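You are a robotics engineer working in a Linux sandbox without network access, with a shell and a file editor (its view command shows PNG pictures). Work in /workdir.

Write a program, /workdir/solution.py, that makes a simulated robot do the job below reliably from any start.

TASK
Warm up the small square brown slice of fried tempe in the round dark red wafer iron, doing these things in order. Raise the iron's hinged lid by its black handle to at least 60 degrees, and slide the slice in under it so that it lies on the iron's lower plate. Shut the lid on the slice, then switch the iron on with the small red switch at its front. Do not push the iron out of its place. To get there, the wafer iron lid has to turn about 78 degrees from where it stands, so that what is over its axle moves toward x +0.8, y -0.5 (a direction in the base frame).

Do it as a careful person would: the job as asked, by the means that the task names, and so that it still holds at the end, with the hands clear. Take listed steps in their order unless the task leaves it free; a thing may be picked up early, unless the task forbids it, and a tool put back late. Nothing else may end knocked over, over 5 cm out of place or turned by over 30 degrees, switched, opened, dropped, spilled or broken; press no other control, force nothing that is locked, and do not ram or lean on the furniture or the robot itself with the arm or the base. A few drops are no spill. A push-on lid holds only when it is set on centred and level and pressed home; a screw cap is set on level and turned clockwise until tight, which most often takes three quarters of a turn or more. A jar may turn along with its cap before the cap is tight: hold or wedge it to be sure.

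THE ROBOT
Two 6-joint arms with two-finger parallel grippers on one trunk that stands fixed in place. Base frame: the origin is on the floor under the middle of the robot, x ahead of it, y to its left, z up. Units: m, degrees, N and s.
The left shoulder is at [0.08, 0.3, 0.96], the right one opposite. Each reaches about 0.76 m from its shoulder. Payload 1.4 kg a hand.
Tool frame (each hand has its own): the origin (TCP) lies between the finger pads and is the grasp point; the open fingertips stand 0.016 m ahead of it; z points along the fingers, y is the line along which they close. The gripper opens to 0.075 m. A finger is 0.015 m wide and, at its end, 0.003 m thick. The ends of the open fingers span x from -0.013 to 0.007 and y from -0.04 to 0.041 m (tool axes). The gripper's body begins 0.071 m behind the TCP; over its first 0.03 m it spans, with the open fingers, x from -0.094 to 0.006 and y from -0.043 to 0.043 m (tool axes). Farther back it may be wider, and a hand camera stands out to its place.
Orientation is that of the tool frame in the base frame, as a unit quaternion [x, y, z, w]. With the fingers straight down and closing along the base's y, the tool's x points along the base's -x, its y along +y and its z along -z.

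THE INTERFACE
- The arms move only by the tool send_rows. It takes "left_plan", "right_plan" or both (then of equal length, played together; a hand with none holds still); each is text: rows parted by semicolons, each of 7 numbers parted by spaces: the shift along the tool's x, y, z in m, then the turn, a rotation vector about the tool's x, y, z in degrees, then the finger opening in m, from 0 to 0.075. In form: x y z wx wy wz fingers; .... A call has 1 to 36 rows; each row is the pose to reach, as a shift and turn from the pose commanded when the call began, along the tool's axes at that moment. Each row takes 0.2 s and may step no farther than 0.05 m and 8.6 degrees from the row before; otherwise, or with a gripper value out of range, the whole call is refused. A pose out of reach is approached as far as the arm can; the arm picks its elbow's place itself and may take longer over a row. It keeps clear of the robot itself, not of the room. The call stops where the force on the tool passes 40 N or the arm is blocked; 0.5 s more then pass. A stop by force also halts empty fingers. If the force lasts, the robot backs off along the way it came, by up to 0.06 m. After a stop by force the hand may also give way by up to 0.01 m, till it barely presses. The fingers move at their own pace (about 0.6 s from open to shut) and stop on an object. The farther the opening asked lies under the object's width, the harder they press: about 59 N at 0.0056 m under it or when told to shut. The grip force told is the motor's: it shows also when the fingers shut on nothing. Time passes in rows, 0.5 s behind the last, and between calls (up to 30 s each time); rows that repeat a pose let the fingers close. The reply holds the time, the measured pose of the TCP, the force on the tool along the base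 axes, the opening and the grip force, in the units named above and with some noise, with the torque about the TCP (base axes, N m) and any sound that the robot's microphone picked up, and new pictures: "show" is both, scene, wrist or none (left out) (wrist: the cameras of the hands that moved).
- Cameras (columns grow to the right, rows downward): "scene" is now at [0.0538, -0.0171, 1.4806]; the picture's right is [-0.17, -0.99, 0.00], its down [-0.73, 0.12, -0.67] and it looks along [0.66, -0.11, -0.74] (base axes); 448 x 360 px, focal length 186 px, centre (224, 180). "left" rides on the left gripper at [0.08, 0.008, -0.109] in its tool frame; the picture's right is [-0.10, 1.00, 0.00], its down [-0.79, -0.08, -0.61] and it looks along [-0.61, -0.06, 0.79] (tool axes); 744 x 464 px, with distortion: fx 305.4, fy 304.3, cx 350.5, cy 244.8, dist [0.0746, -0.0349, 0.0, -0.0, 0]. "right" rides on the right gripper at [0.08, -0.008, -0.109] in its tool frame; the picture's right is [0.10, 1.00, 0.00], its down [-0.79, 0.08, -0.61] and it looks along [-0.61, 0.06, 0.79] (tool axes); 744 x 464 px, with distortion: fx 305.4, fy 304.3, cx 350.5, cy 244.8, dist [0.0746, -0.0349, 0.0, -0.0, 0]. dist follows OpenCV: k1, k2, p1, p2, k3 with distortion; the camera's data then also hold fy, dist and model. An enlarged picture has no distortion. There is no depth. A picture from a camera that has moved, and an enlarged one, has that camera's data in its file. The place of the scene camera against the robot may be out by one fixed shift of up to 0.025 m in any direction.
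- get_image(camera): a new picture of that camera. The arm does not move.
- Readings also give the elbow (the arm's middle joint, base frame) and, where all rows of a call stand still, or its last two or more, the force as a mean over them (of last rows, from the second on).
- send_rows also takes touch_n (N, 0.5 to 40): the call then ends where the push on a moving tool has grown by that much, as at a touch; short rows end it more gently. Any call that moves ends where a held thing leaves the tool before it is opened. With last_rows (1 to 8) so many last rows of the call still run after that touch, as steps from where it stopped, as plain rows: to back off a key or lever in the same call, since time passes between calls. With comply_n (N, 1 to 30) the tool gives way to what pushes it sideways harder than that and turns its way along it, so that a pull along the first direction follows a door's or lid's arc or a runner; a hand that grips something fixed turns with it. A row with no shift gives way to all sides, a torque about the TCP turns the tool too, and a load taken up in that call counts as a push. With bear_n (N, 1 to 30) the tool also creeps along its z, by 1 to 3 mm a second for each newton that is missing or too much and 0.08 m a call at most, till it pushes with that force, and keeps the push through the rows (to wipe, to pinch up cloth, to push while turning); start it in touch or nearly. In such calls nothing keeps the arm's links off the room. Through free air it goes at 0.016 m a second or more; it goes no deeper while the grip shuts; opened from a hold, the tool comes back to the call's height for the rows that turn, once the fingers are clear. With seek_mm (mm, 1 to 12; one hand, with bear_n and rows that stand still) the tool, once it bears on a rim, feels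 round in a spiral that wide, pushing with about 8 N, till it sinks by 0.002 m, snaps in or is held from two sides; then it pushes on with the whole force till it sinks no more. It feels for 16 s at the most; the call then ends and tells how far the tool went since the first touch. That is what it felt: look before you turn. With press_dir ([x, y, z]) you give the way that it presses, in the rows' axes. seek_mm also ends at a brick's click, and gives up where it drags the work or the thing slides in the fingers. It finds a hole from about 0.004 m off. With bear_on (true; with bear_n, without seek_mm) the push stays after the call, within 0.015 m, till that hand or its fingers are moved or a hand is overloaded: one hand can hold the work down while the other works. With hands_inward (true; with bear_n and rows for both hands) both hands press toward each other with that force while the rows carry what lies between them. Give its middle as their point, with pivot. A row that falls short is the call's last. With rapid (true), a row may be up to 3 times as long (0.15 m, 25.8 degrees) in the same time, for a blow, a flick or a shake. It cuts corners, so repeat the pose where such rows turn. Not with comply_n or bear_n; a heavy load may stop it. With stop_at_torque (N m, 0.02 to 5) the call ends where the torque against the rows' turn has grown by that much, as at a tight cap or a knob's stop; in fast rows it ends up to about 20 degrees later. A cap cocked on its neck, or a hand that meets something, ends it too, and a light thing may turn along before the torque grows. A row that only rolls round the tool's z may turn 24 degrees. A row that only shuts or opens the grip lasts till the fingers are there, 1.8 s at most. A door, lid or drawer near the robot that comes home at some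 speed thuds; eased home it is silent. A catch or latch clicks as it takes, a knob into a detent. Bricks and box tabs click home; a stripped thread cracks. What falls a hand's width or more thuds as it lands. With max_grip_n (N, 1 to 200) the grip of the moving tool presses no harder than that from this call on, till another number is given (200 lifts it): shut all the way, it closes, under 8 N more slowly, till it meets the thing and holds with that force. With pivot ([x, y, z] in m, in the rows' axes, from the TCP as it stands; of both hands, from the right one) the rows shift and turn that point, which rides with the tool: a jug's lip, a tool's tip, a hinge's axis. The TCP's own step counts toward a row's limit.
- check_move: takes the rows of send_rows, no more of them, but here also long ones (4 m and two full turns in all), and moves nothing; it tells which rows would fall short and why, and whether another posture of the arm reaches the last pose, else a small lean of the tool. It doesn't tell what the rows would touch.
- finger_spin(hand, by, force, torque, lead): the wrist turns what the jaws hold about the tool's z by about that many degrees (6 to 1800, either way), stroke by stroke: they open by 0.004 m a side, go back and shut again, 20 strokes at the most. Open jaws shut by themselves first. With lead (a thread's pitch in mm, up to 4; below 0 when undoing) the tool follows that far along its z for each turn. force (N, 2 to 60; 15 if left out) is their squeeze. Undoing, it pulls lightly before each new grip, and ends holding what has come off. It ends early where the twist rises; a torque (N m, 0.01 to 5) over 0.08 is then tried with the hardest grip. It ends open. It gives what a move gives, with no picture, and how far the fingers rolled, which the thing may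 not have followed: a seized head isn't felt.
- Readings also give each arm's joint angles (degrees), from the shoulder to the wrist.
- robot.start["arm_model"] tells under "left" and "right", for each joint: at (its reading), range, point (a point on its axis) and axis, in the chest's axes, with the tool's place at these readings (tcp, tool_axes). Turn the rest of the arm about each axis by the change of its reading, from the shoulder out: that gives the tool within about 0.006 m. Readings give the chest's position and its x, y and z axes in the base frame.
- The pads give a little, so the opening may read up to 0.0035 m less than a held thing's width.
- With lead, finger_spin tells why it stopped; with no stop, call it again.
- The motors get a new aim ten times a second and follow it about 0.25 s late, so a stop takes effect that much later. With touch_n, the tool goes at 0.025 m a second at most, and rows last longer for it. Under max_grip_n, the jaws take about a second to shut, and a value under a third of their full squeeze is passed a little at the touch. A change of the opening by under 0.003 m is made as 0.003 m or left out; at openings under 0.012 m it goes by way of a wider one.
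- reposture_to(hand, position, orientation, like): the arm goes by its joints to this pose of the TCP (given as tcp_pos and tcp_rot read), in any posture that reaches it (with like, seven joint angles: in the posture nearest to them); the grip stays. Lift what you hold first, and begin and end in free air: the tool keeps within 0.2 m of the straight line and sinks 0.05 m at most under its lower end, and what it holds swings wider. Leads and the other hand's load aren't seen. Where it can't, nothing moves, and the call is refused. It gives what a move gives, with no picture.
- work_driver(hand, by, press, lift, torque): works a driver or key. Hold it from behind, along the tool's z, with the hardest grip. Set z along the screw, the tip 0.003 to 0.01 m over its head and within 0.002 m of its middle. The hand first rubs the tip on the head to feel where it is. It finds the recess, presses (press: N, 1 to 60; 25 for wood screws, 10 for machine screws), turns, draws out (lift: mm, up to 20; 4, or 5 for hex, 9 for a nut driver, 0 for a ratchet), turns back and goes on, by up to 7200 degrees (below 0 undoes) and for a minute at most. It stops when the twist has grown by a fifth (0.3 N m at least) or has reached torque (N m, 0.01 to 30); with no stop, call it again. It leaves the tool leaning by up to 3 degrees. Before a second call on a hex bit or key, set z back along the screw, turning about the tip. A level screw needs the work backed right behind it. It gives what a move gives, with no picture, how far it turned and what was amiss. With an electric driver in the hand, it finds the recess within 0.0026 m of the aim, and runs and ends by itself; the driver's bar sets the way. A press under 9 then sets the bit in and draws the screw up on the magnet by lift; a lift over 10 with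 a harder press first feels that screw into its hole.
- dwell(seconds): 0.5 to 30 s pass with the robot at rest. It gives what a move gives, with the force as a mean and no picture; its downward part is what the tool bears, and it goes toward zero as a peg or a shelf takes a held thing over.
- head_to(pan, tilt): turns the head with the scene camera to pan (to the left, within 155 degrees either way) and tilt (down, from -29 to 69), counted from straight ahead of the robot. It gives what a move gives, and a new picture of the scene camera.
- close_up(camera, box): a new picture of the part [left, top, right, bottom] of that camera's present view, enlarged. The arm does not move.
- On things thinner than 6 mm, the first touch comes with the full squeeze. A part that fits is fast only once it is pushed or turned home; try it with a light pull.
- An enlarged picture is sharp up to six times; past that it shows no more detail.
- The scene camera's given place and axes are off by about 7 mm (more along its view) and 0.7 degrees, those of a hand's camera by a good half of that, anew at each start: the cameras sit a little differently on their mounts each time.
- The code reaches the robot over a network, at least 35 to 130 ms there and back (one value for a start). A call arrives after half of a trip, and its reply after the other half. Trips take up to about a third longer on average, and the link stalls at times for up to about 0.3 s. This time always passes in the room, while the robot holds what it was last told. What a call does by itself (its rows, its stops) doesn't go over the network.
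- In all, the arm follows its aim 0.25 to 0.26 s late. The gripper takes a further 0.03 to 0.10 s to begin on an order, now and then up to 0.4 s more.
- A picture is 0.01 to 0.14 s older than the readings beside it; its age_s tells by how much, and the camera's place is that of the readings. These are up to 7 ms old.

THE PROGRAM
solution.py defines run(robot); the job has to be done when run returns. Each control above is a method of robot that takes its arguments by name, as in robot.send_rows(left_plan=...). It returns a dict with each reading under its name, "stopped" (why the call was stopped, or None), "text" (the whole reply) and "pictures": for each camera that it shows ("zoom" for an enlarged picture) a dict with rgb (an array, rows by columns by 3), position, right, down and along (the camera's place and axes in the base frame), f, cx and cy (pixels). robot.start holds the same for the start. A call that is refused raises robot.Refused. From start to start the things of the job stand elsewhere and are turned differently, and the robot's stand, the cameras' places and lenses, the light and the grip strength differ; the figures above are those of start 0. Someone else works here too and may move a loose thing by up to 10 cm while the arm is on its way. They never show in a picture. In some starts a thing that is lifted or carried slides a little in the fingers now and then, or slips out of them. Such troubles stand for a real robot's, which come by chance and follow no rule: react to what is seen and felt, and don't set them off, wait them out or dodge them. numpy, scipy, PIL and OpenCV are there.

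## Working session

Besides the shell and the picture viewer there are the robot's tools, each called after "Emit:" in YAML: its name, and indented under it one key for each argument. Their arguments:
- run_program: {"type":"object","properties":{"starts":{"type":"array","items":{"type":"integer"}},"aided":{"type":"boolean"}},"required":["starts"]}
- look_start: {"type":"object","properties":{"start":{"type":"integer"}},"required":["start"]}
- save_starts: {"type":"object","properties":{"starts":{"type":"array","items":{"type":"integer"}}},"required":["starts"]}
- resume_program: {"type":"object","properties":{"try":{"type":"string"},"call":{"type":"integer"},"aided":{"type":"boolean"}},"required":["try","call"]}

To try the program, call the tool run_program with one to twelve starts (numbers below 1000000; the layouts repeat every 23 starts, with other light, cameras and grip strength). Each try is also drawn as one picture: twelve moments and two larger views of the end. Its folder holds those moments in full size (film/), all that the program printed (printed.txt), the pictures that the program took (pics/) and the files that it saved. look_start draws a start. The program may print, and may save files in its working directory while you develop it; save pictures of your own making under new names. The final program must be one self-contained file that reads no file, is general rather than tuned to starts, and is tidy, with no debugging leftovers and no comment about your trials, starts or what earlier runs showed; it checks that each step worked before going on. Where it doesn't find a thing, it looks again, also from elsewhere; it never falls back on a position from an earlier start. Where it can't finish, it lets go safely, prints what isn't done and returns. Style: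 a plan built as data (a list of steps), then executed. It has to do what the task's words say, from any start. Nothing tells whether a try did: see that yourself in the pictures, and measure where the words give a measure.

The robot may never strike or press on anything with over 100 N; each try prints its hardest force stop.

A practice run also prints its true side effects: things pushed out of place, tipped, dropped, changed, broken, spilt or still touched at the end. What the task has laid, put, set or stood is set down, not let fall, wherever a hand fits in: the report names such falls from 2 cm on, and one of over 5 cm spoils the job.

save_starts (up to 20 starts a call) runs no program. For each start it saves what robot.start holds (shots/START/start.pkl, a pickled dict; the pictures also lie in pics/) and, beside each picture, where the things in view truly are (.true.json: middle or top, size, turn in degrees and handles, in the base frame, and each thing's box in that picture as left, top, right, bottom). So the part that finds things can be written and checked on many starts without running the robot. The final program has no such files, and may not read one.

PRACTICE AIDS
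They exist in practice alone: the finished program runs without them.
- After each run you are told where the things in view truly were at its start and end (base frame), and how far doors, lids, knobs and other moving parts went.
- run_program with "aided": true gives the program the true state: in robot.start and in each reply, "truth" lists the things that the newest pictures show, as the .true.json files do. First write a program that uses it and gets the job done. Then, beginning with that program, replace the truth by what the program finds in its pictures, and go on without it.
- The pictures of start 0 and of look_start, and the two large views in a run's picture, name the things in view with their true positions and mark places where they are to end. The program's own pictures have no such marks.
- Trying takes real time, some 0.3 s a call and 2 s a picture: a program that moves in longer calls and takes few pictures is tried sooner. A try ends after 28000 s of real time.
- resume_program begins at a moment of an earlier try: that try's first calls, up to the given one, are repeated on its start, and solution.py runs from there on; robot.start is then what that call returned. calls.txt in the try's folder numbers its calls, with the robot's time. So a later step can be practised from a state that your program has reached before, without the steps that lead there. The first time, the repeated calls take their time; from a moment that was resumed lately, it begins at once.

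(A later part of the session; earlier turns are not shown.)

```bash
cd /workdir && python3 -c "
import json,pickle,numpy as np
for i in range(23):
    T={t['name']:t for t in json.load(open(f'shots/{i}/pics/000_scene.true.json'))['things']}
    s=pickle.load(open(f'shots/{i}/start.pkl','rb'))
    print('==',i,s['head pan, tilt'],s['pictures']['scene']['position'],s['pictures']['scene']['f'],s['chest position'],s['left_tcp_pos'],s['right_tcp_pos'])
    for n,t in T.items():
        print('   ',n,{k:v for k,v in t.items() if k not in('name','box','moves','tilt')})
"

```

```text
== 0 [-9.7, 47.8] [ 0.0538 -0.0171  1.4806] 186.2 [0.0, -0.0, 0.9601] [0.3077, 0.2979, 0.8849] [0.3056, -0.3018, 0.8843]
    wafer iron lid {'centre': [0.528, -0.146, 0.952], 'handles': [[0.412, -0.072, 0.954]], 'axis': [0.54, 0.84, 0.0], 'pivot': [0.625, -0.208, 0.942], 'now': -0.0, 'shut_open': [0.0, 100.0]}
    fried tempe slice {'centre': [0.524, 0.061, 0.874], 'size': [0.037, 0.034, 0.012], 'yaw': -76.0, 'foot_top_z': [0.868, 0.88]}
    wafer iron switch {'centre': [0.43, -0.06, 0.897], 'axis': [0.54, 0.84, 0.0], 'pivot': [0.432, -0.061, 0.898], 'now': -12.0, 'shut_open': [-12.0, 12.0]}
    batter jug {'centre': [0.489, -0.435, 0.918], 'size': [0.121, 0.084, 0.1], 'yaw': -152.0, 'foot_top_z': [0.868, 0.968]}
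    sauce bowl {'centre': [0.533, 0.363, 0.897], 'size': [0.14, 0.133, 0.057], 'yaw': -92.0, 'foot_top_z': [0.868, 0.925]}
    electric wafer iron {'centre': [0.532, -0.148, 0.901], 'size': [0.208, 0.253, 0.067], 'yaw': -122.0, 'foot_top_z': [0.868, 0.935]}
    enamel milk cup {'centre': [0.518, 0.485, 0.906], 'size': [0.111, 0.074, 0.075], 'yaw': -92.0, 'foot_top_z': [0.868, 0.943]}
== 1 [-18.2, 45.9] [ 0.0525 -0.0324  1.484 ] 170.2 [0.0001, 0.0001, 0.9599] [0.3072, 0.2996, 0.8849] [0.3962, -0.2993, 0.8844]
    wafer iron lid {'centre': [0.562, -0.065, 0.952], 'handles': [[0.438, -0.008, 0.954]], 'axis': [0.42, 0.91, 0.0], 'pivot': [0.666, -0.114, 0.942], 'now': -0.0, 'shut_open': [0.0, 100.0]}
    fried tempe slice {'centre': [0.521, 0.145, 0.874], 'size': [0.037, 0.034, 0.012], 'yaw': 9.0, 'foot_top_z': [0.868, 0.88]}
    wafer iron switch {'centre': [0.454, 0.007, 0.897], 'axis': [0.42, 0.91, 0.0], 'pivot': [0.456, 0.006, 0.898], 'now': -12.0, 'shut_open': [-12.0, 12.0]}
    batter jug {'centre': [0.561, -0.357, 0.918], 'size': [0.121, 0.084, 0.1], 'yaw': -145.0, 'foot_top_z': [0.868, 0.968]}
    sauce bowl {'centre': [0.5, 0.44, 0.897], 'size': [0.14, 0.133, 0.057], 'yaw': -85.0, 'foot_top_z': [0.868, 0.925]}
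    electric wafer iron {'centre': [0.566, -0.067, 0.901], 'size': [0.208, 0.253, 0.067], 'yaw': -115.0, 'foot_top_z': [0.868, 0.935]}
    enamel milk cup {'centre': [0.47, 0.559, 0.906], 'size': [0.111, 0.074, 0.075], 'yaw': -85.0, 'foot_top_z': [0.868, 0.943]}
    utensil top drawer {'centre': [0.668, -0.544, 0.678], 'handles': [[0.455, -0.563, 0.702]], 'axis': [-1.0, -0.09, 0.0], 'now': 0.0, 'shut_open': [0.0, 0.384]}
    blender speed dial {'centre': [0.672, -0.639, 0.953], 'handles': [[0.673, -0.639, 0.953]], 'axis': [0.99, 0.09, -0.06], 'pivot': [0.684, -0.638, 0.952], 'now': 0.0, 'shut_open': [0.0, 120.0]}
== 2 [-8.9, 39.1] [ 0.0641 -0.0172  1.4968] 208.1 [-0.0001, 0.0002, 0.9601] [0.3969, 0.3031, 0.8842] [0.3042, -0.2981, 0.8841]
    wafer iron lid {'centre': [0.558, -0.043, 0.952], 'handles': [[0.44, 0.026, 0.954]], 'axis': [0.51, 0.86, 0.0], 'pivot': [0.658, -0.101, 0.942], 'now': -0.0, 'shut_open': [0.0, 100.0]}
    fried tempe slice {'centre': [0.523, 0.187, 0.874], 'size': [0.037, 0.034, 0.012], 'yaw': 176.0, 'foot_top_z': [0.868, 0.88]}
    wafer iron switch {'centre': [0.458, 0.039, 0.897], 'axis': [0.51, 0.86, 0.0], 'pivot': [0.46, 0.038, 0.898], 'now': -12.0, 'shut_open': [-12.0, 12.0]}
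    sauce bowl {'centre': [0.544, 0.466, 0.897], 'size': [0.14, 0.133, 0.057], 'yaw': -90.0, 'foot_top_z': [0.868, 0.925]}
    batter jug {'centre': [0.53, -0.333, 0.918], 'size': [0.121, 0.084, 0.1], 'yaw': -150.0, 'foot_top_z': [0.868, 0.968]}
    enamel milk cup {'centre': [0.525, 0.588, 0.906], 'size': [0.111, 0.074, 0.075], 'yaw': -90.0, 'foot_top_z': [0.868, 0.943]}
    electric wafer iron {'centre': [0.562, -0.045, 0.901], 'size': [0.208, 0.253, 0.067], 'yaw': -120.0, 'foot_top_z': [0.868, 0.935]}
    peanut mill crank {'centre': [0.783, 0.203, 0.989], 'handles': [[0.782, 0.183, 0.953]], 'axis': [0.01, 1.0, 0.0], 'pivot': [0.783, 0.238, 1.073], 'now': 0.0, 'shut_open': [0.0, 360.0]}
    utensil top drawer {'centre': [0.619, -0.53, 0.678], 'handles': [[0.405, -0.528, 0.702]], 'axis': [-1.0, 0.01, 0.0], 'now': 0.0, 'shut_open': [0.0, 0.384]}
    tray cupboard left door {'centre': [0.442, 0.296, 0.442], 'handles': [[0.408, 0.142, 0.703]], 'axis': [0.0, 0.0, -1.0], 'pivot': [0.435, 0.494, 0.095], 'now': 0.0, 'shut_open': [0.0, 110.0]}
== 3 [-22.2, 40.0] [ 0.0563 -0.0417  1.4949] 194.2 [-0.0002, -0.0, 0.96] [0.3944, 0.3033, 0.89] [0.3966, -0.3003, 0.8852]
    wafer iron lid {'centre': [0.557, -0.1, 0.952], 'handles': [[0.436, -0.036, 0.954]], 'axis': [0.47, 0.88, 0.0], 'pivot': [0.658, -0.154, 0.942], 'now': -0.0, 'shut_open': [0.0, 100.0]}
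    fried tempe slice {'centre': [0.507, 0.111, 0.874], 'size': [0.037, 0.034, 0.012], 'yaw': 18.0, 'foot_top_z': [0.868, 0.88]}
    sauce bowl {'centre': [0.522, 0.408, 0.897], 'size': [0.14, 0.133, 0.057], 'yaw': -88.0, 'foot_top_z': [0.868, 0.925]}
    batter jug {'centre': [0.541, -0.391, 0.918], 'size': [0.121, 0.084, 0.1], 'yaw': -148.0, 'foot_top_z': [0.868, 0.968]}
    enamel milk cup {'centre': [0.498, 0.529, 0.906], 'size': [0.111, 0.074, 0.075], 'yaw': -88.0, 'foot_top_z': [0.868, 0.943]}
    electric wafer iron {'centre': [0.561, -0.102, 0.901], 'size': [0.208, 0.253, 0.067], 'yaw': -118.0, 'foot_top_z': [0.868, 0.935]}
    peanut mill crank {'centre': [0.771, 0.155, 0.989], 'handles': [[0.772, 0.135, 0.953]], 'axis': [-0.03, 1.0, 0.0], 'pivot': [0.77, 0.19, 1.073], 'now': 0.0, 'shut_open': [0.0, 360.0]}
    utensil top drawer {'centre': [0.638, -0.584, 0.678], 'handles': [[0.424, -0.591, 0.702]], 'axis': [-1.0, -0.03, 0.0], 'now': 0.0, 'shut_open': [0.0, 0.384]}
    electric wafer iron cord {'centre': [0.832, -0.262, 0.963], 'corners': [[0.659, -0.199, 0.889], [1.0, -0.316, 1.078], [0.999, -0.315, 1.072], [0.659, -0.188, 0.898]], 'top_z': 1.078}
== 4 [3.5, 46.6] [0.0565 0.0064 1.4826] 203.3 [0.0002, -0.0001, 0.9601] [0.397, 0.2992, 0.8847] [0.3057, -0.3022, 0.8841]
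    wafer iron lid {'centre': [0.549, -0.057, 0.952], 'handles': [[0.439, 0.024, 0.954]], 'axis': [0.59, 0.8, 0.0], 'pivot': [0.641, -0.126, 0.942], 'now': -0.0, 'shut_open': [0.0, 100.0]}
    fried tempe slice {'centre': [0.535, 0.158, 0.874], 'size': [0.037, 0.034, 0.012], 'yaw': 90.0, 'foot_top_z': [0.868, 0.88]}
    wafer iron switch {'centre': [0.457, 0.035, 0.897], 'axis': [0.59, 0.8, 0.0], 'pivot': [0.459, 0.033, 0.898], 'now': -12.0, 'shut_open': [-12.0, 12.0]}
    batter jug {'centre': [0.49, -0.343, 0.918], 'size': [0.121, 0.084, 0.1], 'yaw': -156.0, 'foot_top_z': [0.868, 0.968]}
    sauce bowl {'centre': [0.589, 0.45, 0.897], 'size': [0.14, 0.133, 0.057], 'yaw': -96.0, 'foot_top_z': [0.868, 0.925]}
    enamel milk cup {'centre': [0.583, 0.573, 0.906], 'size': [0.111, 0.074, 0.075], 'yaw': -96.0, 'foot_top_z': [0.868, 0.943]}
    electric wafer iron {'centre': [0.553, -0.06, 0.901], 'size': [0.208, 0.253, 0.067], 'yaw': -126.0, 'foot_top_z': [0.868, 0.935]}
    utensil top drawer {'centre': [0.558, -0.548, 0.678], 'handles': [[0.345, -0.524, 0.702]], 'axis': [-0.99, 0.11, 0.0], 'now': 0.0, 'shut_open': [0.0, 0.384]}
    blender speed dial {'centre': [0.543, -0.642, 0.953], 'handles': [[0.544, -0.642, 0.953]], 'axis': [0.99, -0.11, -0.06], 'pivot': [0.554, -0.643, 0.952], 'now': 0.0, 'shut_open': [0.0, 120.0]}
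    peanut mill crank {'centre': [0.798, 0.163, 0.989], 'handles': [[0.796, 0.143, 0.953]], 'axis': [0.11, 0.99, 0.0], 'pivot': [0.802, 0.198, 1.073], 'now': 0.0, 'shut_open': [0.0, 360.0]}
    tray cupboard left door {'centre': [0.469, 0.292, 0.442], 'handles': [[0.419, 0.142, 0.703]], 'axis': [0.0, 0.0, -1.0], 'pivot': [0.483, 0.49, 0.095], 'now': 0.0, 'shut_open': [0.0, 110.0]}
== 5 [-13.3, 52.5] [ 0.0463 -0.0217  1.4725] 170.0 [0.0, -0.0001, 0.9598] [0.3067, 0.2997, 0.8851] [0.3956, -0.2995, 0.8845]
    wafer iron lid {'centre': [0.558, -0.094, 0.952], 'handles': [[0.435, -0.034, 0.954]], 'axis': [0.44, 0.9, 0.0], 'pivot': [0.662, -0.144, 0.942], 'now': -0.0, 'shut_open': [0.0, 100.0]}
    fried tempe slice {'centre': [0.501, 0.111, 0.874], 'size': [0.037, 0.034, 0.012], 'yaw': -88.0, 'foot_top_z': [0.868, 0.88]}
    wafer iron switch {'centre': [0.452, -0.02, 0.897], 'axis': [0.44, 0.9, 0.0], 'pivot': [0.454, -0.021, 0.898], 'now': -12.0, 'shut_open': [-12.0, 12.0]}
    batter jug {'centre': [0.553, -0.385, 0.918], 'size': [0.121, 0.084, 0.1], 'yaw': -146.0, 'foot_top_z': [0.868, 0.968]}
    sauce bowl {'centre': [0.505, 0.412, 0.897], 'size': [0.14, 0.133, 0.057], 'yaw': -86.0, 'foot_top_z': [0.868, 0.925]}
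    electric wafer iron {'centre': [0.563, -0.096, 0.901], 'size': [0.208, 0.253, 0.067], 'yaw': -116.0, 'foot_top_z': [0.868, 0.935]}
    enamel milk cup {'centre': [0.477, 0.532, 0.906], 'size': [0.111, 0.074, 0.075], 'yaw': -86.0, 'foot_top_z': [0.868, 0.943]}
    utensil top drawer {'centre': [0.657, -0.574, 0.678], 'handles': [[0.443, -0.589, 0.702]], 'axis': [-1.0, -0.07, 0.0], 'now': 0.0, 'shut_open': [0.0, 0.384]}
== 6 [3.5, 54.4] [0.0458 0.0057 1.4694] 176.2 [-0.0002, 0.0001, 0.96] [0.3061, 0.3019, 0.8853] [0.3066, -0.2998, 0.8844]
    wafer iron lid {'centre': [0.528, -0.125, 0.952], 'handles': [[0.408, -0.058, 0.954]], 'axis': [0.49, 0.87, 0.0], 'pivot': [0.628, -0.181, 0.942], 'now': -0.0, 'shut_open': [0.0, 100.0]}
    fried tempe slice {'centre': [0.511, 0.067, 0.874], 'size': [0.037, 0.034, 0.012], 'yaw': -68.0, 'foot_top_z': [0.868, 0.88]}
    wafer iron switch {'centre': [0.426, -0.045, 0.897], 'axis': [0.49, 0.87, 0.0], 'pivot': [0.428, -0.046, 0.898], 'now': -12.0, 'shut_open': [-12.0, 12.0]}
    sauce bowl {'centre': [0.504, 0.383, 0.897], 'size': [0.14, 0.133, 0.057], 'yaw': -89.0, 'foot_top_z': [0.868, 0.925]}
    batter jug {'centre': [0.505, -0.416, 0.918], 'size': [0.121, 0.084, 0.1], 'yaw': -149.0, 'foot_top_z': [0.868, 0.968]}
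    enamel milk cup {'centre': [0.483, 0.505, 0.906], 'size': [0.111, 0.074, 0.075], 'yaw': -89.0, 'foot_top_z': [0.868, 0.943]}
    electric wafer iron {'centre': [0.532, -0.127, 0.901], 'size': [0.208, 0.253, 0.067], 'yaw': -119.0, 'foot_top_z': [0.868, 0.935]}
== 7 [-2.8, 40.2] [ 0.0641 -0.0055  1.4946] 208.9 [-0.0001, -0.0001, 0.96] [0.3966, 0.3033, 0.8855] [0.398, -0.2974, 0.8851]
    wafer iron lid {'centre': [0.563, -0.148, 0.952], 'handles': [[0.445, -0.078, 0.954]], 'axis': [0.51, 0.86, 0.0], 'pivot': [0.662, -0.207, 0.942], 'now': -0.0, 'shut_open': [0.0, 100.0]}
    fried tempe slice {'centre': [0.556, 0.047, 0.874], 'size': [0.037, 0.034, 0.012], 'yaw': 122.0, 'foot_top_z': [0.868, 0.88]}
    wafer iron switch {'centre': [0.463, -0.065, 0.897], 'axis': [0.51, 0.86, 0.0], 'pivot': [0.465, -0.067, 0.898], 'now': -12.0, 'shut_open': [-12.0, 12.0]}
    sauce bowl {'centre': [0.553, 0.36, 0.897], 'size': [0.14, 0.133, 0.057], 'yaw': -91.0, 'foot_top_z': [0.868, 0.925]}
    batter jug {'centre': [0.532, -0.438, 0.918], 'size': [0.121, 0.084, 0.1], 'yaw': -151.0, 'foot_top_z': [0.868, 0.968]}
    electric wafer iron {'centre': [0.567, -0.151, 0.901], 'size': [0.208, 0.253, 0.067], 'yaw': -121.0, 'foot_top_z': [0.868, 0.935]}
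    enamel milk cup {'centre': [0.535, 0.482, 0.906], 'size': [0.111, 0.074, 0.075], 'yaw': -91.0, 'foot_top_z': [0.868, 0.943]}
    electric wafer iron cord {'centre': [0.829, -0.324, 0.963], 'corners': [[0.659, -0.252, 0.889], [0.995, -0.387, 1.078], [0.994, -0.385, 1.072], [0.66, -0.241, 0.898]], 'top_z': 1.078}
== 8 [-12.0, 37.7] [ 0.0642 -0.0234  1.4994] 172.9 [-0.0001, -0.0, 0.9599] [0.3061, 0.2992, 0.885] [0.3974, -0.3009, 0.8845]
    wafer iron lid {'centre': [0.563, -0.066, 0.952], 'handles': [[0.44, -0.009, 0.954]], 'axis': [0.42, 0.91, 0.0], 'pivot': [0.668, -0.115, 0.942], 'now': -0.0, 'shut_open': [0.0, 100.0]}
    fried tempe slice {'centre': [0.524, 0.146, 0.874], 'size': [0.037, 0.034, 0.012], 'yaw': -143.0, 'foot_top_z': [0.868, 0.88]}
    wafer iron switch {'centre': [0.456, 0.006, 0.897], 'axis': [0.42, 0.91, 0.0], 'pivot': [0.458, 0.005, 0.898], 'now': -12.0, 'shut_open': [-12.0, 12.0]}
    batter jug {'centre': [0.563, -0.358, 0.918], 'size': [0.121, 0.084, 0.1], 'yaw': -145.0, 'foot_top_z': [0.868, 0.968]}
    sauce bowl {'centre': [0.502, 0.438, 0.897], 'size': [0.14, 0.133, 0.057], 'yaw': -85.0, 'foot_top_z': [0.868, 0.925]}
    electric wafer iron {'centre': [0.568, -0.068, 0.901], 'size': [0.208, 0.253, 0.067], 'yaw': -115.0, 'foot_top_z': [0.868, 0.935]}
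    enamel milk cup {'centre': [0.471, 0.558, 0.906], 'size': [0.111, 0.074, 0.075], 'yaw': -85.0, 'foot_top_z': [0.868, 0.943]}
    utensil top drawer {'centre': [0.67, -0.546, 0.678], 'handles': [[0.457, -0.564, 0.702]], 'axis': [-1.0, -0.09, 0.0], 'now': 0.0, 'shut_open': [0.0, 0.384]}
    blender speed dial {'centre': [0.674, -0.641, 0.953], 'handles': [[0.675, -0.64, 0.953]], 'axis': [0.99, 0.09, -0.06], 'pivot': [0.686, -0.64, 0.952], 'now': 0.0, 'shut_open': [0.0, 120.0]}
== 9 [-9.4, 44.3] [ 0.0582 -0.0173  1.4869] 182.4 [-0.0001, -0.0, 0.9599] [0.3074, 0.3001, 0.8852] [0.3936, -0.2996, 0.8841]
    wafer iron lid {'centre': [0.572, -0.059, 0.952], 'handles': [[0.448, -0.003, 0.954]], 'axis': [0.41, 0.91, 0.0], 'pivot': [0.678, -0.106, 0.942], 'now': -0.0, 'shut_open': [0.0, 100.0]}
    fried tempe slice {'centre': [0.51, 0.151, 0.874], 'size': [0.037, 0.034, 0.012], 'yaw': 136.0, 'foot_top_z': [0.868, 0.88]}
    wafer iron switch {'centre': [0.464, 0.011, 0.897], 'axis': [0.41, 0.91, 0.0], 'pivot': [0.466, 0.01, 0.898], 'now': -12.0, 'shut_open': [-12.0, 12.0]}
    batter jug {'centre': [0.576, -0.351, 0.918], 'size': [0.121, 0.084, 0.1], 'yaw': -144.0, 'foot_top_z': [0.868, 0.968]}
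    sauce bowl {'centre': [0.504, 0.445, 0.897], 'size': [0.14, 0.133, 0.057], 'yaw': -84.0, 'foot_top_z': [0.868, 0.925]}
    electric wafer iron {'centre': [0.577, -0.061, 0.901], 'size': [0.208, 0.253, 0.067], 'yaw': -114.0, 'foot_top_z': [0.868, 0.935]}
    enamel milk cup {'centre': [0.471, 0.564, 0.906], 'size': [0.111, 0.074, 0.075], 'yaw': -84.0, 'foot_top_z': [0.868, 0.943]}
    utensil top drawer {'centre': [0.686, -0.537, 0.678], 'handles': [[0.473, -0.559, 0.702]], 'axis': [-0.99, -0.1, 0.0], 'now': 0.0, 'shut_open': [0.0, 0.384]}
== 10 [14.5, 40.0] [0.0608 0.0277 1.4949] 167.2 [-0.0, 0.0, 0.9599] [0.398, 0.3015, 0.8857] [0.3062, -0.2977, 0.8844]
    wafer iron lid {'centre': [0.56, -0.023, 0.952], 'handles': [[0.441, 0.045, 0.954]], 'axis': [0.49, 0.87, 0.0], 'pivot': [0.66, -0.08, 0.942], 'now': -0.0, 'shut_open': [0.0, 100.0]}
    fried tempe slice {'centre': [0.525, 0.184, 0.874], 'size': [0.037, 0.034, 0.012], 'yaw': -45.0, 'foot_top_z': [0.868, 0.88]}
    wafer iron switch {'centre': [0.459, 0.058, 0.897], 'axis': [0.49, 0.87, 0.0], 'pivot': [0.461, 0.057, 0.898], 'now': -12.0, 'shut_open': [-12.0, 12.0]}
    sauce bowl {'centre': [0.539, 0.485, 0.897], 'size': [0.14, 0.133, 0.057], 'yaw': -90.0, 'foot_top_z': [0.868, 0.925]}
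    batter jug {'centre': [0.536, -0.314, 0.918], 'size': [0.121, 0.084, 0.1], 'yaw': -150.0, 'foot_top_z': [0.868, 0.968]}
    electric wafer iron {'centre': [0.564, -0.025, 0.901], 'size': [0.208, 0.253, 0.067], 'yaw': -120.0, 'foot_top_z': [0.868, 0.935]}
< truncated lines 105-118 >
... [0.59, 0.81, 0.0], 'pivot': [0.641, -0.279, 0.942], 'now': -0.0, 'shut_open': [0.0, 100.0]}
    fried tempe slice {'centre': [0.551, -0.014, 0.874], 'size': [0.037, 0.034, 0.012], 'yaw': -7.0, 'foot_top_z': [0.868, 0.88]}
    wafer iron switch {'centre': [0.456, -0.12, 0.897], 'axis': [0.59, 0.81, 0.0], 'pivot': [0.458, -0.121, 0.898], 'now': -12.0, 'shut_open': [-12.0, 12.0]}
    sauce bowl {'centre': [0.585, 0.296, 0.897], 'size': [0.14, 0.133, 0.057], 'yaw': -96.0, 'foot_top_z': [0.868, 0.925]}
    enamel milk cup {'centre': [0.578, 0.419, 0.906], 'size': [0.111, 0.074, 0.075], 'yaw': -96.0, 'foot_top_z': [0.868, 0.943]}
    electric wafer iron {'centre': [0.551, -0.214, 0.901], 'size': [0.208, 0.253, 0.067], 'yaw': -126.0, 'foot_top_z': [0.868, 0.935]}
    batter jug {'centre': [0.49, -0.498, 0.918], 'size': [0.121, 0.084, 0.1], 'yaw': -156.0, 'foot_top_z': [0.868, 0.968]}
    mould top drawer {'centre': [0.69, 0.541, 0.646], 'handles': [[0.48, 0.564, 0.673]], 'axis': [-0.99, 0.11, 0.0], 'now': 0.0, 'shut_open': [0.0, 0.384]}
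== 13 [-13.6, 42.0] [ 0.0592 -0.0255  1.4912] 218.7 [0.0001, 0.0, 0.96] [0.3021, 0.3007, 0.8893] [0.306, -0.3027, 0.8844]
    wafer iron lid {'centre': [0.533, -0.162, 0.952], 'handles': [[0.414, -0.095, 0.954]], 'axis': [0.49, 0.87, 0.0], 'pivot': [0.634, -0.219, 0.942], 'now': -0.0, 'shut_open': [0.0, 100.0]}
    fried tempe slice {'centre': [0.493, 0.067, 0.874], 'size': [0.037, 0.034, 0.012], 'yaw': 54.0, 'foot_top_z': [0.868, 0.88]}
    wafer iron switch {'centre': [0.432, -0.082, 0.897], 'axis': [0.49, 0.87, 0.0], 'pivot': [0.434, -0.083, 0.898], 'now': -12.0, 'shut_open': [-12.0, 12.0]}
    sauce bowl {'centre': [0.511, 0.346, 0.897], 'size': [0.14, 0.133, 0.057], 'yaw': -89.0, 'foot_top_z': [0.868, 0.925]}
    enamel milk cup {'centre': [0.49, 0.468, 0.906], 'size': [0.111, 0.074, 0.075], 'yaw': -89.0, 'foot_top_z': [0.868, 0.943]}
    batter jug {'centre': [0.51, -0.453, 0.918], 'size': [0.121, 0.084, 0.1], 'yaw': -149.0, 'foot_top_z': [0.868, 0.968]}
    electric wafer iron {'centre': [0.538, -0.164, 0.901], 'size': [0.208, 0.253, 0.067], 'yaw': -119.0, 'foot_top_z': [0.868, 0.935]}
== 14 [1.9, 50.4] [0.0516 0.0033 1.476 ] 184.2 [-0.0001, 0.0, 0.96] [0.3976, 0.2998, 0.8857] [0.3066, -0.299, 0.8845]
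    wafer iron lid {'centre': [0.559, -0.039, 0.952], 'handles': [[0.441, 0.031, 0.954]], 'axis': [0.51, 0.86, 0.0], 'pivot': [0.658, -0.097, 0.942], 'now': -0.0, 'shut_open': [0.0, 100.0]}
    fried tempe slice {'centre': [0.551, 0.162, 0.874], 'size': [0.037, 0.034, 0.012], 'yaw': 1.0, 'foot_top_z': [0.868, 0.88]}
    wafer iron switch {'centre': [0.459, 0.044, 0.897], 'axis': [0.51, 0.86, 0.0], 'pivot': [0.461, 0.042, 0.898], 'now': -12.0, 'shut_open': [-12.0, 12.0]}
    sauce bowl {'centre': [0.547, 0.47, 0.897], 'size': [0.14, 0.133, 0.057], 'yaw': -91.0, 'foot_top_z': [0.868, 0.925]}
    batter jug {'centre': [0.53, -0.329, 0.918], 'size': [0.121, 0.084, 0.1], 'yaw': -151.0, 'foot_top_z': [0.868, 0.968]}
    enamel milk cup {'centre': [0.528, 0.592, 0.906], 'size': [0.111, 0.074, 0.075], 'yaw': -91.0, 'foot_top_z': [0.868, 0.943]}
    electric wafer iron {'centre': [0.563, -0.041, 0.901], 'size': [0.208, 0.253, 0.067], 'yaw': -121.0, 'foot_top_z': [0.868, 0.935]}
    peanut mill crank {'centre': [0.784, 0.207, 0.989], 'handles': [[0.784, 0.186, 0.953]], 'axis': [0.01, 1.0, 0.0], 'pivot': [0.785, 0.241, 1.073], 'now': 0.0, 'shut_open': [0.0, 360.0]}
    utensil top drawer {'centre': [0.619, -0.526, 0.678], 'handles': [[0.405, -0.524, 0.702]], 'axis': [-1.0, 0.01, 0.0], 'now': 0.0, 'shut_open': [0.0, 0.384]}
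    tray cupboard left door {'centre': [0.444, 0.3, 0.442], 'handles': [[0.41, 0.146, 0.703]], 'axis': [0.0, 0.0, -1.0], 'pivot': [0.437, 0.499, 0.095], 'now': 0.0, 'shut_open': [0.0, 110.0]}
    blender speed dial {'centre': [0.613, -0.621, 0.953], 'handles': [[0.614, -0.621, 0.953]], 'axis': [1.0, -0.01, -0.06], 'pivot': [0.625, -0.621, 0.952], 'now': 0.0, 'shut_open': [0.0, 120.0]}
== 15 [-6.8, 40.3] [ 0.0633 -0.0129  1.4944] 200.0 [0.0, -0.0001, 0.9601] [0.3066, 0.3021, 0.8849] [0.3977, -0.2995, 0.8842]
    wafer iron lid {'centre': [0.561, -0.086, 0.952], 'handles': [[0.439, -0.023, 0.954]], 'axis': [0.46, 0.89, 0.0], 'pivot': [0.663, -0.138, 0.942], 'now': -0.0, 'shut_open': [0.0, 100.0]}
    fried tempe slice {'centre': [0.519, 0.122, 0.874], 'size': [0.037, 0.034, 0.012], 'yaw': 125.0, 'foot_top_z': [0.868, 0.88]}
    wafer iron switch {'centre': [0.456, -0.009, 0.897], 'axis': [0.46, 0.89, 0.0], 'pivot': [0.458, -0.01, 0.898], 'now': -12.0, 'shut_open': [-12.0, 12.0]}
    batter jug {'centre': [0.548, -0.377, 0.918], 'size': [0.121, 0.084, 0.1], 'yaw': -147.0, 'foot_top_z': [0.868, 0.968]}
    sauce bowl {'centre': [0.519, 0.421, 0.897], 'size': [0.14, 0.133, 0.057], 'yaw': -87.0, 'foot_top_z': [0.868, 0.925]}
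    electric wafer iron {'centre': [0.565, -0.088, 0.901], 'size': [0.208, 0.253, 0.067], 'yaw': -117.0, 'foot_top_z': [0.868, 0.935]}
    enamel milk cup {'centre': [0.493, 0.542, 0.906], 'size': [0.111, 0.074, 0.075], 'yaw': -87.0, 'foot_top_z': [0.868, 0.943]}
    utensil top drawer {'centre': [0.648, -0.569, 0.678], 'handles': [[0.434, -0.579, 0.702]], 'axis': [-1.0, -0.05, 0.0], 'now': 0.0, 'shut_open': [0.0, 0.384]}
    blender speed dial {'centre': [0.648, -0.664, 0.953], 'handles': [[0.649, -0.664, 0.953]], 'axis': [1.0, 0.05, -0.06], 'pivot': [0.66, -0.663, 0.952], 'now': 0.0, 'shut_open': [0.0, 120.0]}
    electric wafer iron cord {'centre': [0.838, -0.245, 0.963], 'corners': [[0.664, -0.183, 0.889], [1.007, -0.296, 1.078], [1.006, -0.294, 1.072], [0.664, -0.172, 0.898]], 'top_z': 1.078}
== 16 [-16.5, 46.7] [ 0.0524 -0.0292  1.4826] 191.0 [-0.0002, 0.0, 0.9601] [0.3067, 0.2977, 0.8846] [0.3073, -0.2977, 0.8844]
    wafer iron lid {'centre': [0.536, -0.133, 0.952], 'handles': [[0.416, -0.067, 0.954]], 'axis': [0.48, 0.88, 0.0], 'pivot': [0.637, -0.188, 0.942], 'now': -0.0, 'shut_open': [0.0, 100.0]}
    fried tempe slice {'centre': [0.521, 0.077, 0.874], 'size': [0.037, 0.034, 0.012], 'yaw': -61.0, 'foot_top_z': [0.868, 0.88]}
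    wafer iron switch {'centre': [0.433, -0.054, 0.897], 'axis': [0.48, 0.88, 0.0], 'pivot': [0.435, -0.055, 0.898], 'now': -12.0, 'shut_open': [-12.0, 12.0]}
    sauce bowl {'centre': [0.508, 0.375, 0.897], 'size': [0.14, 0.133, 0.057], 'yaw': -89.0, 'foot_top_z': [0.868, 0.925]}
    batter jug {'centre': [0.516, -0.424, 0.918], 'size': [0.121, 0.084, 0.1], 'yaw': -149.0, 'foot_top_z': [0.868, 0.968]}
    enamel milk cup {'centre': [0.485, 0.496, 0.906], 'size': [0.111, 0.074, 0.075], 'yaw': -89.0, 'foot_top_z': [0.868, 0.943]}
    electric wafer iron {'centre': [0.54, -0.135, 0.901], 'size': [0.208, 0.253, 0.067], 'yaw': -119.0, 'foot_top_z': [0.868, 0.935]}
== 17 [-20.4, 45.6] [ 0.0515 -0.0362  1.4844] 216.2 [-0.0, -0.0001, 0.9599] [0.3976, 0.3026, 0.8852] [0.3966, -0.2996, 0.8847]
    wafer iron lid {'centre': [0.611, -0.097, 0.952], 'handles': [[0.495, -0.025, 0.954]], 'axis': [0.53, 0.85, 0.0], 'pivot': [0.709, -0.157, 0.942], 'now': -0.0, 'shut_open': [0.0, 100.0]}
    fried tempe slice {'centre': [0.578, 0.105, 0.874], 'size': [0.037, 0.034, 0.012], 'yaw': 38.0, 'foot_top_z': [0.868, 0.88]}
    wafer iron switch {'centre': [0.513, -0.012, 0.897], 'axis': [0.53, 0.85, 0.0], 'pivot': [0.515, -0.014, 0.898], 'now': -12.0, 'shut_open': [-12.0, 12.0]}
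    batter jug {'centre': [0.576, -0.386, 0.918], 'size': [0.121, 0.084, 0.1], 'yaw': -152.0, 'foot_top_z': [0.868, 0.968]}
    sauce bowl {'centre': [0.609, 0.412, 0.897], 'size': [0.14, 0.133, 0.057], 'yaw': -92.0, 'foot_top_z': [0.868, 0.925]}
    electric wafer iron {'centre': [0.615, -0.099, 0.901], 'size': [0.208, 0.253, 0.067], 'yaw': -122.0, 'foot_top_z': [0.868, 0.935]}
    enamel milk cup {'centre': [0.593, 0.534, 0.906], 'size': [0.111, 0.074, 0.075], 'yaw': -92.0, 'foot_top_z': [0.868, 0.943]}
    utensil top drawer {'centre': [0.661, -0.585, 0.678], 'handles': [[0.447, -0.578, 0.702]], 'axis': [-1.0, 0.03, 0.0], 'now': 0.0, 'shut_open': [0.0, 0.384]}
== 18 [-1.9, 40.6] [ 0.0637 -0.0036  1.4938] 221.9 [0.0002, -0.0, 0.96] [0.3066, 0.2983, 0.8848] [0.3986, -0.2995, 0.884]
    wafer iron lid {'centre': [0.553, -0.096, 0.952], 'handles': [[0.427, -0.041, 0.954]], 'axis': [0.4, 0.92, 0.0], 'pivot': [0.658, -0.142, 0.942], 'now': -0.0, 'shut_open': [0.0, 100.0]}
    fried tempe slice {'centre': [0.491, 0.108, 0.874], 'size': [0.037, 0.034, 0.012], 'yaw': -136.0, 'foot_top_z': [0.868, 0.88]}
    wafer iron {'top': [0.556, -0.097, 0.925], 'size': [0.112, 0.112], 'yaw': -114.0}
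    wafer iron switch {'centre': [0.443, -0.026, 0.897], 'axis': [0.4, 0.92, 0.0], 'pivot': [0.445, -0.027, 0.898], 'now': -12.0, 'shut_open': [-12.0, 12.0]}
    batter jug {'centre': [0.558, -0.388, 0.918], 'size': [0.121, 0.084, 0.1], 'yaw': -144.0, 'foot_top_z': [0.868, 0.968]}
    sauce bowl {'centre': [0.48, 0.408, 0.897], 'size': [0.14, 0.133, 0.057], 'yaw': -84.0, 'foot_top_z': [0.868, 0.925]}
    electric wafer iron {'centre': [0.557, -0.098, 0.901], 'size': [0.208, 0.253, 0.067], 'yaw': -114.0, 'foot_top_z': [0.868, 0.935]}
    enamel milk cup {'centre': [0.447, 0.526, 0.906], 'size': [0.111, 0.074, 0.075], 'yaw': -84.0, 'foot_top_z': [0.868, 0.943]}
    utensil top drawer {'centre': [0.67, -0.572, 0.678], 'handles': [[0.457, -0.596, 0.702]], 'axis': [-0.99, -0.11, 0.0], 'now': 0.0, 'shut_open': [0.0, 0.384]}
== 19 [-24.9, 46.1] [ 0.0477 -0.0436  1.4835] 205.3 [-0.0, -0.0, 0.96] [0.3974, 0.2992, 0.8845] [0.3085, -0.2997, 0.8845]
    wafer iron lid {'centre': [0.52, -0.195, 0.952], 'handles': [[0.409, -0.115, 0.954]], 'axis': [0.58, 0.81, 0.0], 'pivot': [0.614, -0.262, 0.942], 'now': -0.0, 'shut_open': [0.0, 100.0]}
    fried tempe slice {'centre': [0.515, 0.024, 0.874], 'size': [0.037, 0.034, 0.012], 'yaw': -109.0, 'foot_top_z': [0.868, 0.88]}
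    wafer iron switch {'centre': [0.428, -0.104, 0.897], 'axis': [0.58, 0.81, 0.0], 'pivot': [0.43, -0.106, 0.898], 'now': -12.0, 'shut_open': [-12.0, 12.0]}
    sauce bowl {'centre': [0.553, 0.312, 0.897], 'size': [0.14, 0.133, 0.057], 'yaw': -96.0, 'foot_top_z': [0.868, 0.925]}
    enamel milk cup {'centre': [0.546, 0.436, 0.906], 'size': [0.111, 0.074, 0.075], 'yaw': -96.0, 'foot_top_z': [0.868, 0.943]}
    electric wafer iron {'centre': [0.524, -0.198, 0.901], 'size': [0.208, 0.253, 0.067], 'yaw': -126.0, 'foot_top_z': [0.868, 0.935]}
    batter jug {'centre': [0.465, -0.482, 0.918], 'size': [0.121, 0.084, 0.1], 'yaw': -156.0, 'foot_top_z': [0.868, 0.968]}
    mould top drawer {'centre': [0.657, 0.558, 0.646], 'handles': [[0.447, 0.579, 0.673]], 'axis': [-1.0, 0.1, 0.0], 'now': 0.0, 'shut_open': [0.0, 0.384]}
== 20 [2.9, 50.9] [0.0509 0.0049 1.4751] 214.4 [0.0001, -0.0001, 0.96] [0.3066, 0.3021, 0.8849] [0.3973, -0.2987, 0.8848]
    wafer iron lid {'centre': [0.548, -0.089, 0.952], 'handles': [[0.426, -0.028, 0.954]], 'axis': [0.45, 0.9, 0.0], 'pivot': [0.651, -0.14, 0.942], 'now': -0.0, 'shut_open': [0.0, 100.0]}
    fried tempe slice {'centre': [0.524, 0.1, 0.874], 'size': [0.037, 0.034, 0.012], 'yaw': -18.0, 'foot_top_z': [0.868, 0.88]}
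    wafer iron switch {'centre': [0.442, -0.014, 0.897], 'axis': [0.45, 0.9, 0.0], 'pivot': [0.445, -0.015, 0.898], 'now': -12.0, 'shut_open': [-12.0, 12.0]}
    batter jug {'centre': [0.54, -0.381, 0.918], 'size': [0.121, 0.084, 0.1], 'yaw': -147.0, 'foot_top_z': [0.868, 0.968]}
    sauce bowl {'centre': [0.5, 0.418, 0.897], 'size': [0.14, 0.133, 0.057], 'yaw': -87.0, 'foot_top_z': [0.868, 0.925]}
    electric wafer iron {'centre': [0.553, -0.091, 0.901], 'size': [0.208, 0.253, 0.067], 'yaw': -116.0, 'foot_top_z': [0.868, 0.935]}
    enamel milk cup {'centre': [0.473, 0.538, 0.906], 'size': [0.111, 0.074, 0.075], 'yaw': -87.0, 'foot_top_z': [0.868, 0.943]}
    utensil top drawer {'centre': [0.642, -0.571, 0.678], 'handles': [[0.429, -0.584, 0.702]], 'axis': [-1.0, -0.06, 0.0], 'now': 0.0, 'shut_open': [0.0, 0.384]}
    electric wafer iron cord {'centre': [0.827, -0.244, 0.963], 'corners': [[0.653, -0.185, 0.889], [0.997, -0.293, 1.078], [0.997, -0.292, 1.072], [0.652, -0.174, 0.898]], 'top_z': 1.078}
    blender speed dial {'centre': [0.644, -0.666, 0.953], 'handles': [[0.645, -0.666, 0.953]], 'axis': [1.0, 0.06, -0.06], 'pivot': [0.655, -0.665, 0.952], 'now': 0.0, 'shut_open': [0.0, 120.0]}
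== 21 [-4.5, 45.9] [ 0.0574 -0.0081  1.4839] 220.8 [0.0, -0.0, 0.9599] [0.3065, 0.3022, 0.8855] [0.3063, -0.3023, 0.8846]
    wafer iron lid {'centre': [0.536, -0.095, 0.952], 'handles': [[0.415, -0.032, 0.954]], 'axis': [0.47, 0.89, 0.0], 'pivot': [0.638, -0.149, 0.942], 'now': -0.0, 'shut_open': [0.0, 100.0]}
    fried tempe slice {'centre': [0.481, 0.137, 0.874], 'size': [0.037, 0.034, 0.012], 'yaw': 91.0, 'foot_top_z': [0.868, 0.88]}
    wafer iron switch {'centre': [0.432, -0.018, 0.897], 'axis': [0.47, 0.89, 0.0], 'pivot': [0.434, -0.019, 0.898], 'now': -12.0, 'shut_open': [-12.0, 12.0]}
    sauce bowl {'centre': [0.499, 0.412, 0.897], 'size': [0.14, 0.133, 0.057], 'yaw': -88.0, 'foot_top_z': [0.868, 0.925]}
    batter jug {'centre': [0.521, -0.387, 0.918], 'size': [0.121, 0.084, 0.1], 'yaw': -148.0, 'foot_top_z': [0.868, 0.968]}
    enamel milk cup {'centre': [0.474, 0.533, 0.906], 'size': [0.111, 0.074, 0.075], 'yaw': -88.0, 'foot_top_z': [0.868, 0.943]}
    electric wafer iron {'centre': [0.54, -0.097, 0.901], 'size': [0.208, 0.253, 0.067], 'yaw': -118.0, 'foot_top_z': [0.868, 0.935]}
== 22 [3.3, 37.8] [0.0664 0.0065 1.4992] 167.2 [-0.0001, -0.0, 0.9599] [0.3052, 0.3003, 0.8842] [0.3966, -0.2994, 0.8826]
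    wafer iron lid {'centre': [0.551, -0.066, 0.952], 'handles': [[0.427, -0.009, 0.954]], 'axis': [0.42, 0.91, 0.0], 'pivot': [0.656, -0.114, 0.942], 'now': -0.0, 'shut_open': [0.0, 100.0]}
    fried tempe slice {'centre': [0.522, 0.143, 0.874], 'size': [0.037, 0.034, 0.012], 'yaw': -162.0, 'foot_top_z': [0.868, 0.88]}
    wafer iron {'top': [0.554, -0.067, 0.925], 'size': [0.112, 0.112], 'yaw': -115.0}
    wafer iron switch {'centre': [0.443, 0.006, 0.897], 'axis': [0.42, 0.91, 0.0], 'pivot': [0.445, 0.005, 0.898], 'now': -12.0, 'shut_open': [-12.0, 12.0]}
    batter jug {'centre': [0.552, -0.358, 0.918], 'size': [0.121, 0.084, 0.1], 'yaw': -145.0, 'foot_top_z': [0.868, 0.968]}
    sauce bowl {'centre': [0.487, 0.439, 0.897], 'size': [0.14, 0.133, 0.057], 'yaw': -85.0, 'foot_top_z': [0.868, 0.925]}
    electric wafer iron {'centre': [0.555, -0.068, 0.901], 'size': [0.208, 0.253, 0.067], 'yaw': -115.0, 'foot_top_z': [0.868, 0.935]}
    enamel milk cup {'centre': [0.455, 0.558, 0.906], 'size': [0.111, 0.074, 0.075], 'yaw': -85.0, 'foot_top_z': [0.868, 0.943]}
    utensil top drawer {'centre': [0.66, -0.544, 0.678], 'handles': [[0.447, -0.564, 0.702]], 'axis': [-1.0, -0.09, 0.0], 'now': 0.0, 'shut_open': [0.0, 0.384]}
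    blender speed dial {'centre': [0.665, -0.639, 0.953], 'handles': [[0.666, -0.639, 0.953]], 'axis': [0.99, 0.09, -0.06], 'pivot': [0.676, -0.638, 0.952], 'now': 0.0, 'shut_open': [0.0, 120.0]}
```

```bash
cd /workdir && mkdir -p viz && python3 -c "
import pickle,numpy as np,cv2
ims=[]
for i in range(24):
    s=pickle.load(open(f'shots/{min(i,22)}/start.pkl','rb'))
    im=s['pictures']['scene']['rgb'].copy()
    cv2.putText(im,str(i),(5,20),0,0.7,(255,255,0),2)
    ims.append(im)
for k in range(2):
    g=np.vstack([np.hstack(ims[k*12+r*4:k*12+r*4+4]) for r in range(3)])
    cv2.imwrite(f'viz/scenes{k}.png',g[...,::-1])
"

```

```text
(no output)
```

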